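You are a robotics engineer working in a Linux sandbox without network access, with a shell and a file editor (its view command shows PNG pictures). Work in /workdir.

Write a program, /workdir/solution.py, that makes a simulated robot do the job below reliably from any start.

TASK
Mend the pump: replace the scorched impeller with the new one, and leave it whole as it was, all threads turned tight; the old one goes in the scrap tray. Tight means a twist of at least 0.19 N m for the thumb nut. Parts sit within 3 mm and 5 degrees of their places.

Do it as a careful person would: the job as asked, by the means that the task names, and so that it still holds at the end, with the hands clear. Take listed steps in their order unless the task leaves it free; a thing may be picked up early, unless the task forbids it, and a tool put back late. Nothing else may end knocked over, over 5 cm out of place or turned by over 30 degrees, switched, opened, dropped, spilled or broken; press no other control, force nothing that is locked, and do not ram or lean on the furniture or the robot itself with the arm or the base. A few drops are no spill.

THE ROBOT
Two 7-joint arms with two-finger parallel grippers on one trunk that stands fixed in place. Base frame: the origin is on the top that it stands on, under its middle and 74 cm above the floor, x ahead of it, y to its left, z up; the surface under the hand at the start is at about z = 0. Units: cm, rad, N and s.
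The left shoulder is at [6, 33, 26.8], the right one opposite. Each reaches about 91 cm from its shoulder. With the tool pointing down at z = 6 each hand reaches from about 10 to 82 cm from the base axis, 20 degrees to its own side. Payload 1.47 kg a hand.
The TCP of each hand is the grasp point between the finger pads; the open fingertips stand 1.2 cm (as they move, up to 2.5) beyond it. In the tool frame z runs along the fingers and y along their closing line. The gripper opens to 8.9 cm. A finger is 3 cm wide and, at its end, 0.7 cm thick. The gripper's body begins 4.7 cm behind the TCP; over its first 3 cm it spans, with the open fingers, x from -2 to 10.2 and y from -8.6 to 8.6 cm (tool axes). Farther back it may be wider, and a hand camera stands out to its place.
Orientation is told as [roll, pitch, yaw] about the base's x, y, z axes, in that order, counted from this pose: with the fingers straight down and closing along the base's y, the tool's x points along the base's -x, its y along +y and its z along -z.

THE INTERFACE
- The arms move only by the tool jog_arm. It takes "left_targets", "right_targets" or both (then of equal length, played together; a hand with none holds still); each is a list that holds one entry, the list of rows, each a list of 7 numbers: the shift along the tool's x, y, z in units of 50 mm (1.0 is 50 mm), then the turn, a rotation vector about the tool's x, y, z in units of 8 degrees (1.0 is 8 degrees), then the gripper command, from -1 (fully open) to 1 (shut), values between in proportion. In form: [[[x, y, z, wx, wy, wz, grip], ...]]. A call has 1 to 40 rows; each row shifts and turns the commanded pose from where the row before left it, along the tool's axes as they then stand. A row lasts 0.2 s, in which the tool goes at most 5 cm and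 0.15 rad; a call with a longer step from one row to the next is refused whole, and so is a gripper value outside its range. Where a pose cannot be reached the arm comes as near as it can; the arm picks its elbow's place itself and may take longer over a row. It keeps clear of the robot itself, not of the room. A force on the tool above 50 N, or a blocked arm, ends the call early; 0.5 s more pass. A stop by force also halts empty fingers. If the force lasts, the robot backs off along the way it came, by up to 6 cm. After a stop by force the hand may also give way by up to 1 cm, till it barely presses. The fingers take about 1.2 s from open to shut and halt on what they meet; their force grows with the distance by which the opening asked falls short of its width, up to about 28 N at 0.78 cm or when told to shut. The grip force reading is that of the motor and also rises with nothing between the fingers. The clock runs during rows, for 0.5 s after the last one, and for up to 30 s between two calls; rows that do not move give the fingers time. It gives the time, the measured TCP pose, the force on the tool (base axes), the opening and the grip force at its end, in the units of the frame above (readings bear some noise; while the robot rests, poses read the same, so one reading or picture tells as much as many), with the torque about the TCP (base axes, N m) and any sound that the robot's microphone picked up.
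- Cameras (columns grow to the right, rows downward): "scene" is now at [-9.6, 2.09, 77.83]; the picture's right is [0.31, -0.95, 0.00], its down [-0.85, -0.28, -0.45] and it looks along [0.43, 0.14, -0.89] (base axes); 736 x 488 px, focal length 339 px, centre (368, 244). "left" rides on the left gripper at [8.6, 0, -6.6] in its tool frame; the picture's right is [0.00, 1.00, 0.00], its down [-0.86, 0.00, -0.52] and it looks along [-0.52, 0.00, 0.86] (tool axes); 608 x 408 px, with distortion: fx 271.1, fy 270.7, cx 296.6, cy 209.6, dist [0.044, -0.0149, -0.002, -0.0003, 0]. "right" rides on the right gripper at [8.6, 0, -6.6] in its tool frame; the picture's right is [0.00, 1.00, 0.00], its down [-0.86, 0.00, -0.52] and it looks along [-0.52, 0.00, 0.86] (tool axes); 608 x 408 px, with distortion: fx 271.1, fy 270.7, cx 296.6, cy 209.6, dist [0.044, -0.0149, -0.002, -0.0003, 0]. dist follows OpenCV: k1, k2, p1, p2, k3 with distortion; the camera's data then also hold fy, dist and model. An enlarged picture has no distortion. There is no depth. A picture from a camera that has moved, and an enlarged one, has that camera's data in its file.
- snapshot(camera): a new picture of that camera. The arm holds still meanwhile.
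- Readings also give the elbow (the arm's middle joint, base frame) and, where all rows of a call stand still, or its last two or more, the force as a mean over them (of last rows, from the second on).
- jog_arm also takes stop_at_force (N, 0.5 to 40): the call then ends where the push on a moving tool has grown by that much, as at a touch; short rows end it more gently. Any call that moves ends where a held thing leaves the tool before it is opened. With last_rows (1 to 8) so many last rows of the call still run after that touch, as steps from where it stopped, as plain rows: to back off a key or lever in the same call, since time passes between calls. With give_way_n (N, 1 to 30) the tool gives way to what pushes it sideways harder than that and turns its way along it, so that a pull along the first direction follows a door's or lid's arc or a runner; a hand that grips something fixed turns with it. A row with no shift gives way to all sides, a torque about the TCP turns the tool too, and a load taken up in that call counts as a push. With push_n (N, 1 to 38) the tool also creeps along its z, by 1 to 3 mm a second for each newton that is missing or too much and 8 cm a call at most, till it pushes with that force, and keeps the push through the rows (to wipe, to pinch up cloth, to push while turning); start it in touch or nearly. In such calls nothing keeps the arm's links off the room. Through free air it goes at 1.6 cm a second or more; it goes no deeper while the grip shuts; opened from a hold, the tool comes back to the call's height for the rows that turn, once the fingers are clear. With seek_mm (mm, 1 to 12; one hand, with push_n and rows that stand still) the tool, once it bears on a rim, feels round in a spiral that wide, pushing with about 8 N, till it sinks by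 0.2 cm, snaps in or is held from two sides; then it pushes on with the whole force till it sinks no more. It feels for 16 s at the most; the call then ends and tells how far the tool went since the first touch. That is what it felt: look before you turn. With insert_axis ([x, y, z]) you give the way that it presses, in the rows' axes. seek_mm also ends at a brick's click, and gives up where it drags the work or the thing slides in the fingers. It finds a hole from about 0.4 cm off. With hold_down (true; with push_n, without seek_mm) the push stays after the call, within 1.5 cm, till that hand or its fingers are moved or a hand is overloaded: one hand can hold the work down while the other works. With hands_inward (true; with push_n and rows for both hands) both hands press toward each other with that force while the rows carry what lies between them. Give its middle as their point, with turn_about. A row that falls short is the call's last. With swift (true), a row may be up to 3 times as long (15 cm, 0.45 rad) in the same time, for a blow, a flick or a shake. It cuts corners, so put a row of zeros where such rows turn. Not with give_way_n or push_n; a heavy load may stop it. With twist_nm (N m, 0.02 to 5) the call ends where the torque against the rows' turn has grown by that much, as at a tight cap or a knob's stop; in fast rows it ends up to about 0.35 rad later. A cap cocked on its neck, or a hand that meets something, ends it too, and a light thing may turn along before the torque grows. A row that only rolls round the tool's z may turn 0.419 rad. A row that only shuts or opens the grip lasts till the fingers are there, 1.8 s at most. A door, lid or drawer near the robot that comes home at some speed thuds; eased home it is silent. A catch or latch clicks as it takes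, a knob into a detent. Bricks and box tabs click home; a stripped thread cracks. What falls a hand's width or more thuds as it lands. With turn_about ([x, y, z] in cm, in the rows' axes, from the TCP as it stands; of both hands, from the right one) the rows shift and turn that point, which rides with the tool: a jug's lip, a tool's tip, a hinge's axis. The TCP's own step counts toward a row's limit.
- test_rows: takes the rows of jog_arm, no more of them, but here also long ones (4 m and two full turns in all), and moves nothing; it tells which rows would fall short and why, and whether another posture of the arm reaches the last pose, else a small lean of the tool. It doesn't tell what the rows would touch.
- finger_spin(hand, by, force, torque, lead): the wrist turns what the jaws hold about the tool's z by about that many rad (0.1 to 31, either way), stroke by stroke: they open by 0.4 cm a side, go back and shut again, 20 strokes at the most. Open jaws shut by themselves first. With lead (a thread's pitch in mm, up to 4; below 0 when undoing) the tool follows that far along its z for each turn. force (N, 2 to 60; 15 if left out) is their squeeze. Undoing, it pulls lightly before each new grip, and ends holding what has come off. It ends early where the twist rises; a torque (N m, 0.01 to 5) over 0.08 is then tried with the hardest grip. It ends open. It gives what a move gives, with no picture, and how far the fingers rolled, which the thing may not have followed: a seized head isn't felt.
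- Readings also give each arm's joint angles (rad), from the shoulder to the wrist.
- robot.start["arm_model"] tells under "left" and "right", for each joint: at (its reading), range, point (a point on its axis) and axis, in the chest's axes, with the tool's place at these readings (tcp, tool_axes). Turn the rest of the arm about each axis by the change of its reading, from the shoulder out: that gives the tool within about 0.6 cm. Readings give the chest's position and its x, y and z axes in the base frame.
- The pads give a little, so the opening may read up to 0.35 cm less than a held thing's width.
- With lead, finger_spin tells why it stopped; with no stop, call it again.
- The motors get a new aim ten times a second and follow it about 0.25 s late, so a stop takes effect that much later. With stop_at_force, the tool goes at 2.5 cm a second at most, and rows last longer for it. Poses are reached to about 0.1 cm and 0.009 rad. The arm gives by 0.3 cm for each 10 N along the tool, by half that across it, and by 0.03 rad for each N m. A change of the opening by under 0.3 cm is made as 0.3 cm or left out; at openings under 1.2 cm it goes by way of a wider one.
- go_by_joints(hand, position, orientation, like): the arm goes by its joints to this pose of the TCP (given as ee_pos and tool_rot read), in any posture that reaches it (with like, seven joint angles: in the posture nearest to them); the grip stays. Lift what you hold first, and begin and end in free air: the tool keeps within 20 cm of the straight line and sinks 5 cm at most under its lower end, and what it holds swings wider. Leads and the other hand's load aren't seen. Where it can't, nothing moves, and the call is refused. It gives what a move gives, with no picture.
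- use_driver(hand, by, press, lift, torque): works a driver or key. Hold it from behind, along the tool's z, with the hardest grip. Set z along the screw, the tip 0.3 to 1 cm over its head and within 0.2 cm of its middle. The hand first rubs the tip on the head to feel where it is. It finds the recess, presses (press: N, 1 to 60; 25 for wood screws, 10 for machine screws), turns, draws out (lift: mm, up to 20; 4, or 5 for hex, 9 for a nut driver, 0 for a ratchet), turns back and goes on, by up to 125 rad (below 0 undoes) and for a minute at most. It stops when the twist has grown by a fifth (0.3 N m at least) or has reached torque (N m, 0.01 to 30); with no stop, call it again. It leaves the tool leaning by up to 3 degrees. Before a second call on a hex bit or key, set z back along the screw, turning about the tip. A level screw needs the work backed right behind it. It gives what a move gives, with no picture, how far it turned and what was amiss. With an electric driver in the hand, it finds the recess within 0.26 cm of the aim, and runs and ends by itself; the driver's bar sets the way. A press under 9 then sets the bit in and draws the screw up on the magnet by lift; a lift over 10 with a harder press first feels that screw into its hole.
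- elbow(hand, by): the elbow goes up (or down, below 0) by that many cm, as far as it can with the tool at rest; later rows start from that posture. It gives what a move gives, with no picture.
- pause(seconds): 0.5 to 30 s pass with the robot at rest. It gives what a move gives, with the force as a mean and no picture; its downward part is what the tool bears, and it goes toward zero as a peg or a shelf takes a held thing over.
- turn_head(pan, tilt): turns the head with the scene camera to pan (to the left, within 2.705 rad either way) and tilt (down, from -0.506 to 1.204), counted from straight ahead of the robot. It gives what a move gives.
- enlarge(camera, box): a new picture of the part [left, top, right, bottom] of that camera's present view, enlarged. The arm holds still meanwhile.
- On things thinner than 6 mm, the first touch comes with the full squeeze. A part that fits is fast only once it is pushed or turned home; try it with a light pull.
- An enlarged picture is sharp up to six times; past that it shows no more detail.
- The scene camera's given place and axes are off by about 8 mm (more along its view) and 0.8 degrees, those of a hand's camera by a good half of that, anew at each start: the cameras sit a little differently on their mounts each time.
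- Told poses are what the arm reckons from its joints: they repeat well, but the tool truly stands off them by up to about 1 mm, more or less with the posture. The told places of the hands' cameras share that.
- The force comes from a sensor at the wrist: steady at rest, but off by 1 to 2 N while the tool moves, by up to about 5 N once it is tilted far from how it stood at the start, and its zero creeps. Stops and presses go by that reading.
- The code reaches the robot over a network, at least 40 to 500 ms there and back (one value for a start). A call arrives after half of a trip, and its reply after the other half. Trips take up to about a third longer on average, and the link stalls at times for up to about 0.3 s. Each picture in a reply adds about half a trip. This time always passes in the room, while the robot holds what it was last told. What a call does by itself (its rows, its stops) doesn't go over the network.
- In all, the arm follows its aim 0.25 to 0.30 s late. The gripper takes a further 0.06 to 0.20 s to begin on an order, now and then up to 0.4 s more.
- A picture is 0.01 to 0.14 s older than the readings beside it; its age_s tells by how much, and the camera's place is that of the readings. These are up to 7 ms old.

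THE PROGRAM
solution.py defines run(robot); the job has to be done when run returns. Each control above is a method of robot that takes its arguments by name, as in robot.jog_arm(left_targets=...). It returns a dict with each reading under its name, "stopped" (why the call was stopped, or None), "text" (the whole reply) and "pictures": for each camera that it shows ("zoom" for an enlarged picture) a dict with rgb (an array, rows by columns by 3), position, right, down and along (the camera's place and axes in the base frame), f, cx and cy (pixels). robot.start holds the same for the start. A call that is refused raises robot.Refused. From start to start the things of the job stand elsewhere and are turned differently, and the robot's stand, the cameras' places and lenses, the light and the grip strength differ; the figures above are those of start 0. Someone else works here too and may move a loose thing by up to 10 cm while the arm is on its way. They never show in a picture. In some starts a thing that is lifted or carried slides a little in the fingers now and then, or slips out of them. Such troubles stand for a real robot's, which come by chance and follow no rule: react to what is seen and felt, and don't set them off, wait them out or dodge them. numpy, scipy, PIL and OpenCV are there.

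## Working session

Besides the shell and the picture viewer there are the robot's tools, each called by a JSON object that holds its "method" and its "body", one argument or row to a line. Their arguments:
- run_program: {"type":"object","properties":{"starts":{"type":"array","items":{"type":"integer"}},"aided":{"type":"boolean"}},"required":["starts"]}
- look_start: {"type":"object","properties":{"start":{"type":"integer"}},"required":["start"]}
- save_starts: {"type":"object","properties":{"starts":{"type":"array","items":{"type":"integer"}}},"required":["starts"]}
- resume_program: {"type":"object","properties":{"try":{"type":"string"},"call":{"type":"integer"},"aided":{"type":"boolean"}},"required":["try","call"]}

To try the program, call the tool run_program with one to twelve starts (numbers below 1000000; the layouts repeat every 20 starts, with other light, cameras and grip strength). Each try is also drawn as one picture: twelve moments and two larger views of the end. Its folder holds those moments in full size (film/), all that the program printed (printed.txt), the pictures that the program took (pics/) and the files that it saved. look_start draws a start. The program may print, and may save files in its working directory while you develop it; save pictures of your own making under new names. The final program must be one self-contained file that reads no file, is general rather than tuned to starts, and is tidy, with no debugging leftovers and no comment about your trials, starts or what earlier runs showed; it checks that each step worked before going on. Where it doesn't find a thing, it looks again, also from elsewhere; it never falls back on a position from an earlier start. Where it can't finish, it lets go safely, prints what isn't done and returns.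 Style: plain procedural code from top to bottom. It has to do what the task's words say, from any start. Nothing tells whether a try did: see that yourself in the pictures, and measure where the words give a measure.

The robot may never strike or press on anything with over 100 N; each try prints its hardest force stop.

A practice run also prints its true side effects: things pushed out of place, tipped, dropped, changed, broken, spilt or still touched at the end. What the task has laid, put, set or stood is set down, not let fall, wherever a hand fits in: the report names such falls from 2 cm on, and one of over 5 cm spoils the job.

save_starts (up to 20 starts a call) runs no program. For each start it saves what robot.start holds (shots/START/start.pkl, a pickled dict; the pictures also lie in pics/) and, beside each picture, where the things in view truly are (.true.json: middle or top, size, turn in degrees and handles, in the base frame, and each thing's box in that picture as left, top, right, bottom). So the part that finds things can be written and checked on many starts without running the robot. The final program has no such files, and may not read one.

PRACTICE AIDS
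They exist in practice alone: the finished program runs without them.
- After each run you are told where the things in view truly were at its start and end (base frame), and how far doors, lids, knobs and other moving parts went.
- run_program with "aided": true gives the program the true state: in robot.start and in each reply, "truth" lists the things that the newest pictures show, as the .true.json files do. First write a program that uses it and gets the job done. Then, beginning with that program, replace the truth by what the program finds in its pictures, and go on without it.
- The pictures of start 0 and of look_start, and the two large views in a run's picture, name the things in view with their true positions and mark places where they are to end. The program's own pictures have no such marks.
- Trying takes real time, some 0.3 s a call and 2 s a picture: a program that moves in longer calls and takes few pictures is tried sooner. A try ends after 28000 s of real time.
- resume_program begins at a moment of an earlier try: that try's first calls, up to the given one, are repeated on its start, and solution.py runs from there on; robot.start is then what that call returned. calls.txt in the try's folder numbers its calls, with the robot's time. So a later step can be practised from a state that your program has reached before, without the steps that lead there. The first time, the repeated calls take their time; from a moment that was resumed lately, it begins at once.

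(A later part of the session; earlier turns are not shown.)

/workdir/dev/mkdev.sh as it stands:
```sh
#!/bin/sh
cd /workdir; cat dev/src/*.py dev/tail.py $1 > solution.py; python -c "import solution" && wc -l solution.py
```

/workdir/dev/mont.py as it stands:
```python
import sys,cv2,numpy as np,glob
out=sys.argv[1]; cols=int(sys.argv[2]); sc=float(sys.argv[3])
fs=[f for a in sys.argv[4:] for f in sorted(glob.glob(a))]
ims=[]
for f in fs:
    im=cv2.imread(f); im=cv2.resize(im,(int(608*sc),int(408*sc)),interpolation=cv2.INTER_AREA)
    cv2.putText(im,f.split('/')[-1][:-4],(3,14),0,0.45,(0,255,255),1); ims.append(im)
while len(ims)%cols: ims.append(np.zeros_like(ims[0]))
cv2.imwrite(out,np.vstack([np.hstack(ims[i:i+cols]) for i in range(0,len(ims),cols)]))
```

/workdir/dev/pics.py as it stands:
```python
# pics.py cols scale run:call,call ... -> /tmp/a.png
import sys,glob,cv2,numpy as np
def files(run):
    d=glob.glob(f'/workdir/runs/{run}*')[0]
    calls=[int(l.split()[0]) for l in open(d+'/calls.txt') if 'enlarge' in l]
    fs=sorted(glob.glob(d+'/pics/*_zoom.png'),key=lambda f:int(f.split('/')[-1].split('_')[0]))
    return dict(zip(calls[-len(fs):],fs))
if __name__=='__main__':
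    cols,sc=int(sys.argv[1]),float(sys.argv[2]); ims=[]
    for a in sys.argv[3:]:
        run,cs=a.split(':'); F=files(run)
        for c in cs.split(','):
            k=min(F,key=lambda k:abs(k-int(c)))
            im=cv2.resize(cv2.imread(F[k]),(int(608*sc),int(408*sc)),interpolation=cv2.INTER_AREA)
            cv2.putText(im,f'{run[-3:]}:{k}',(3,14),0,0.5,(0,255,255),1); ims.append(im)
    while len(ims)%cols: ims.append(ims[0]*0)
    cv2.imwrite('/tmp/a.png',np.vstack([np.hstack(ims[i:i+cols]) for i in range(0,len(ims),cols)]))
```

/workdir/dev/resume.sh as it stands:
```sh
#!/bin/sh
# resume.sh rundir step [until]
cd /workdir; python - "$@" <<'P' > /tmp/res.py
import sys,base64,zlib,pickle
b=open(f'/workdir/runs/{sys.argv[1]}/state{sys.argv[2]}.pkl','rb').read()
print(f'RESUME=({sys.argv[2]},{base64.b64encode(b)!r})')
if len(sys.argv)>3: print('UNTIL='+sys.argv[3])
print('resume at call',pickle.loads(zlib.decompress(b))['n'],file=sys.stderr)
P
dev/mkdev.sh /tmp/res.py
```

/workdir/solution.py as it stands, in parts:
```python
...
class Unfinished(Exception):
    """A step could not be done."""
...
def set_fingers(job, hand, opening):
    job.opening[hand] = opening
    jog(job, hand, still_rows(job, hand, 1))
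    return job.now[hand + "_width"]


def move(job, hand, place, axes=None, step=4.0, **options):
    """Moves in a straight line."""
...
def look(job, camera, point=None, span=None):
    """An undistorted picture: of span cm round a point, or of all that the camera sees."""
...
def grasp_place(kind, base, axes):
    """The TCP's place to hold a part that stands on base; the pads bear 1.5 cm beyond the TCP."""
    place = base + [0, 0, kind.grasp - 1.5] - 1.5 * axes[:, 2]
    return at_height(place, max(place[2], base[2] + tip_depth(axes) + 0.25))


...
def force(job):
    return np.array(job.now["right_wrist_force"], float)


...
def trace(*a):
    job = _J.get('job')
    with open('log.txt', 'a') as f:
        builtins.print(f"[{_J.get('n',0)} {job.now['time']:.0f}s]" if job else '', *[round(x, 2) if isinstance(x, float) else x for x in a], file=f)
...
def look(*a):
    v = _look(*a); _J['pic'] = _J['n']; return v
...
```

View /tmp/a.png

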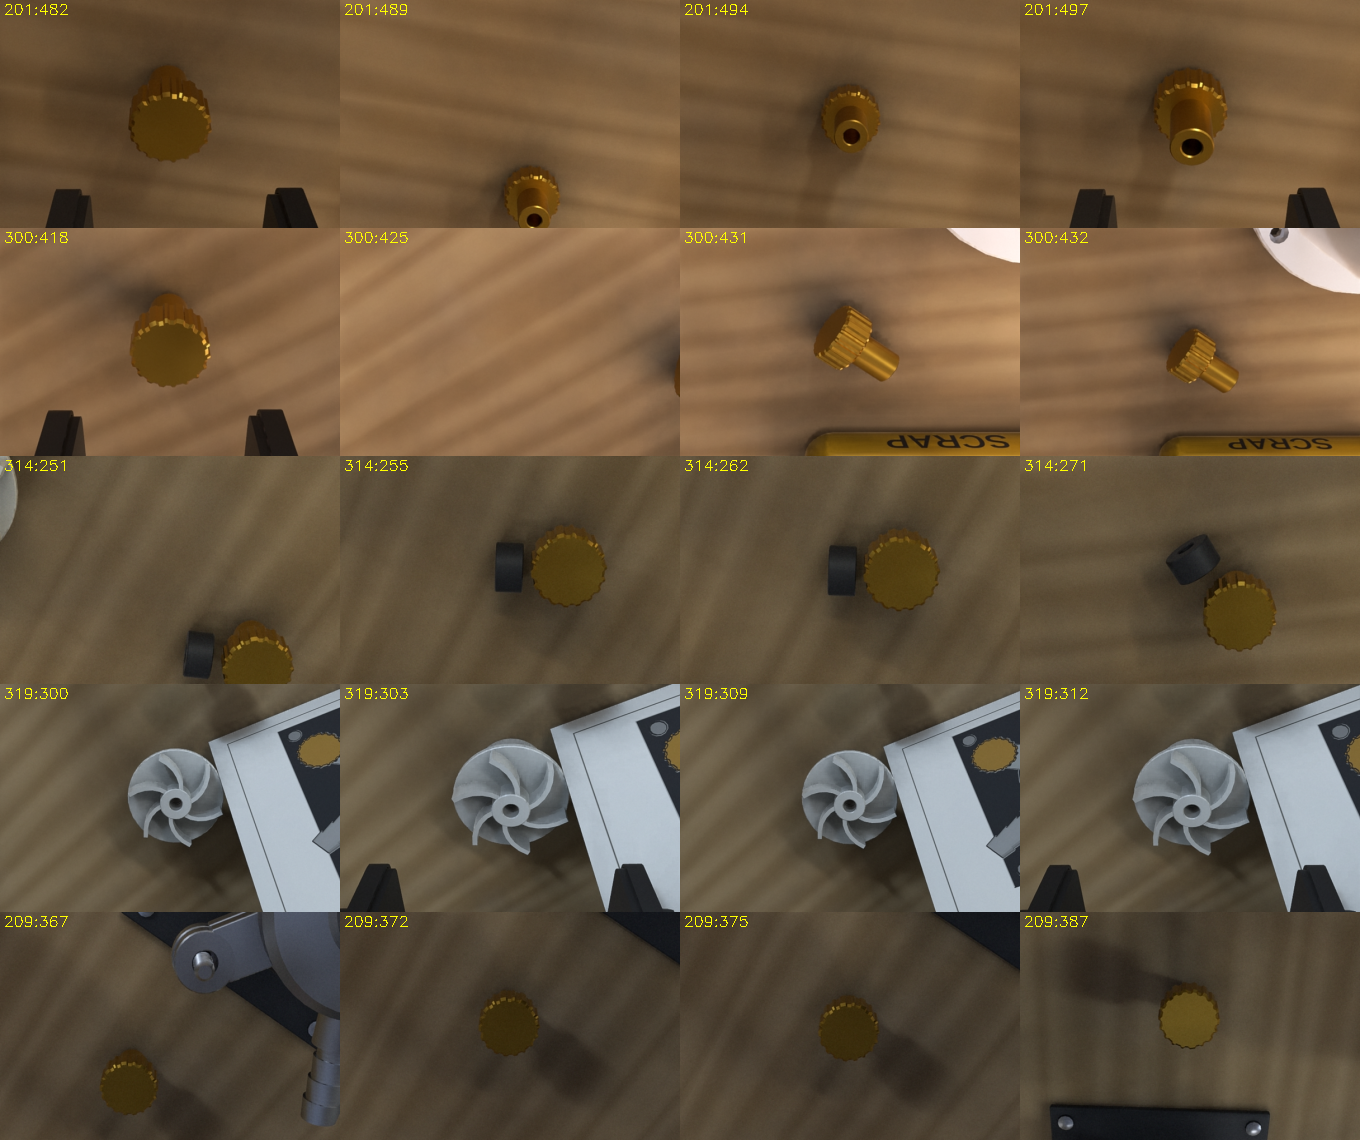

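```bash
cd /workdir; dev/resume.sh 035_start201 12 13; cat >> solution.py <<'P'
def close_on(job, hand, part, place=None):
    place = grasp_place(part.kind, part.place, job.aim[hand][1])
    top = job.aim[hand][0]
    for k in range(1, 7):
        s = move(job, hand, top + (place - top) * k / 6, step=1, stop_at_force=5)
        look(job, hand, part.place + [0, 0, 2], 20); trace(k, s, force(job), job.now['right_ee_pos'])
    set_fingers(job, hand, 0); trace(job.now['right_width'])
    look(job, hand, part.place + [0, 0, 2], 20)
    job.held = None
    raise Unfinished('test')
def clear_hands(job): pass
P
L(){ grep -v -E '\] (pull|arc|undone|stroke) ' runs/035_start$1/log.txt | cut -c1-150; }; L 307 | sed -n '/===== 4/,/===== 5/p'; python dev/pics.py 3 0.7 035_start307:$(L 307 | grep 'sight cover' | sed -n 2p | tr -d '[' | cut -d' ' -f1),338,342,347,352,357
```

```text
1367 solution.py
[221 405s] ===== 4 take off the cover tests 54
[224 409s] sight cover [18.54  3.13  9.    0.13] 0.69 0.49
[231 422s] bare [35.25 -0.5   0.  ] 0.88
[234 430s] SLIP at [35.41 -0.53  5.32] width 2.96
[234 430s] PRINT The cover has slipped out of the hand.
[239 435s] sight cover [35.33 -0.34  0.   21.4 ] 0.63 0.6
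[239 435s] FOUND cover bench [35.33 -0.34  0.  ] False
[239 435s] ===== 4 take off the cover tests 57
[242 437s] sight cover [35.35 -0.36  0.   32.73] 0.67 0.6
[246 440s] sight cover [35.35 -0.36  0.   26.93] 0.71 0.4
[253 450s] bare [35.25 -0.5   0.  ] 0.92
[259 461s] sight cover [35.25 -0.47  0.   27.36] 0.69 0.43
[259 461s] ===== 5 take off the thrust bush tests 61resume at call 476
```

{"method": "resume_program", "body": {
  "try": "035_start201",
  "call": 476
}}

```text
start 201: the program ran to its end; ended at 848 s after 20 calls; force stops 0; side effects: none; picture: runs/036_start201/film.png
truly, at the start (base frame, cm): new impeller middle [15.2, 11.1, 1.8], turned 125.0 degrees; pump cover middle [24.6, 7.5, 11.4], turned -90.0 degrees; thumb nut middle [28.7, 8.0, 11.3], turned -90.0 degrees; thumb nut middle [21.3, 12.7, 11.3], turned -90.0 degrees; thumb nut middle [20.5, 3.7, 11.3], turned -90.0 degrees; scrap top [32.5, 25.7, 0.4], turned 125.0 degrees; pump leaflet middle [62.5, 5.7, 13.3], turned -89.0 degrees; scrap tray middle [32.5, 25.7, 1.3], turned 125.0 degrees; outlet fitting middle [5.5, 59.0, 1.4], turned -3.0 degrees
truly, at the end (base frame, cm): pump cover middle [24.7, 7.6, 11.4], turned -90.0 degrees; thumb nut middle [21.3, 12.7, 11.3], turned -81.0 degrees; thumb nut middle [20.5, 3.7, 11.3], turned -152.0 degrees; scorched impeller middle [32.9, 25.5, 2.2], turned -92.0 degrees; scrap top [32.5, 25.7, 0.4], turned 125.0 degrees; pump leaflet middle [62.5, 5.7, 13.3], turned -89.0 degrees; scrap tray middle [32.5, 25.7, 1.3], turned 125.0 degrees; chiller plate middle [30.5, -46.4, 1.5], turned 0.0 degrees; tool box middle [60.5, -41.0, 6.2], turned -88.0 degrees; tool box lid middle [60.4, -41.0, 16.7], turned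 to -0.0 degrees (shut 0.0, open 105.0)
truly, parts that move: tool box lid turns from 0 (shut) to 105 (open) degrees: -0 at the start, -0 to -0 on the way, -0 at the end
Stopped: test. Not done: run the third thumb nut down.
```

View /tmp/a.png

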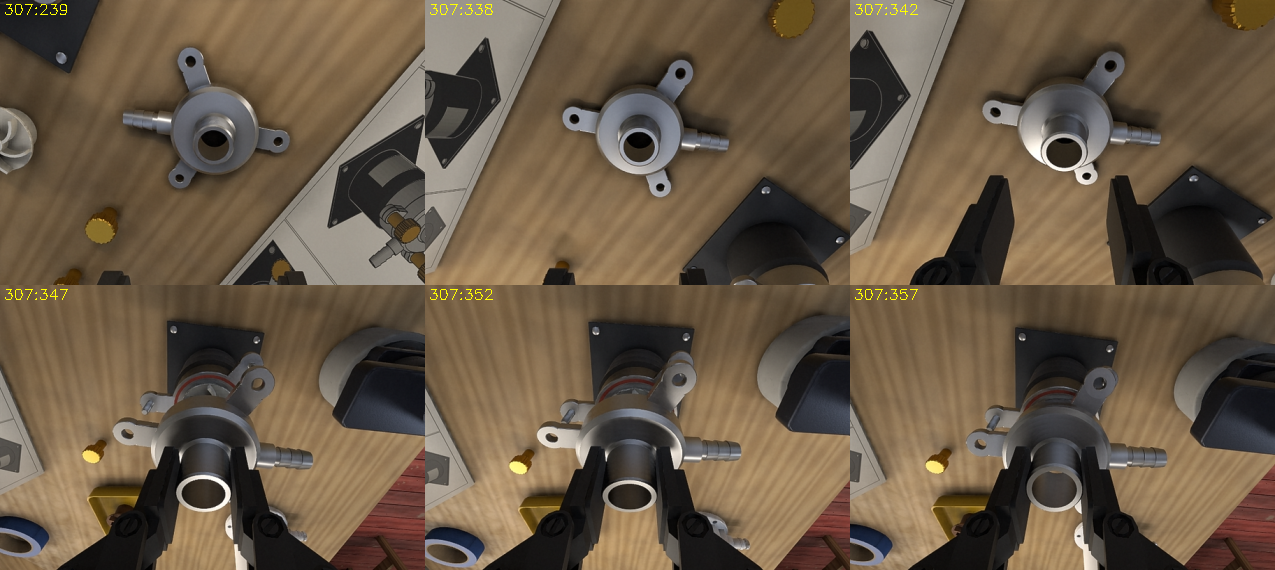

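```bash
cd /workdir; cat runs/036_start201/log.txt | cut -c1-150; python dev/mont.py /tmp/a.png 4 0.5 $(ls runs/036_start201/pics/*zoom.png | tail -8)
```

```text
[476 832s] ===== 12 run the third thumb nut down tests 0
[479 835s] sight third thumb nut [ 36.14  -9.97   0.   125.95] 0.62 1.0
[482 837s] sight third thumb nut [ 36.16  -9.96   0.   125.95] 0.65 1.0
[484 838s] 1 None [ 0.5 -0.3  0.1] [36.09, -9.94, 9.56]
[486 840s] 2 None [ 0.4 -0.2 -0.1] [36.12, -9.94, 8.58]
[488 841s] 3 None [ 0.4 -0.3  0.1] [36.13, -9.87, 7.59]
[490 843s] 4 None [0.5 0.  0.1] [36.09, -9.95, 6.62]
[492 844s] 5 None [ 0.4 -0.4 -0.1] [36.11, -9.97, 5.56]
[494 845s] 6 None [ 0.1 -0.4  0.2] [36.12, -9.94, 4.56]
[495 847s] 0.0
[496 847s] PRINT Stopped: test. Not done: run the third thumb nut down.
```

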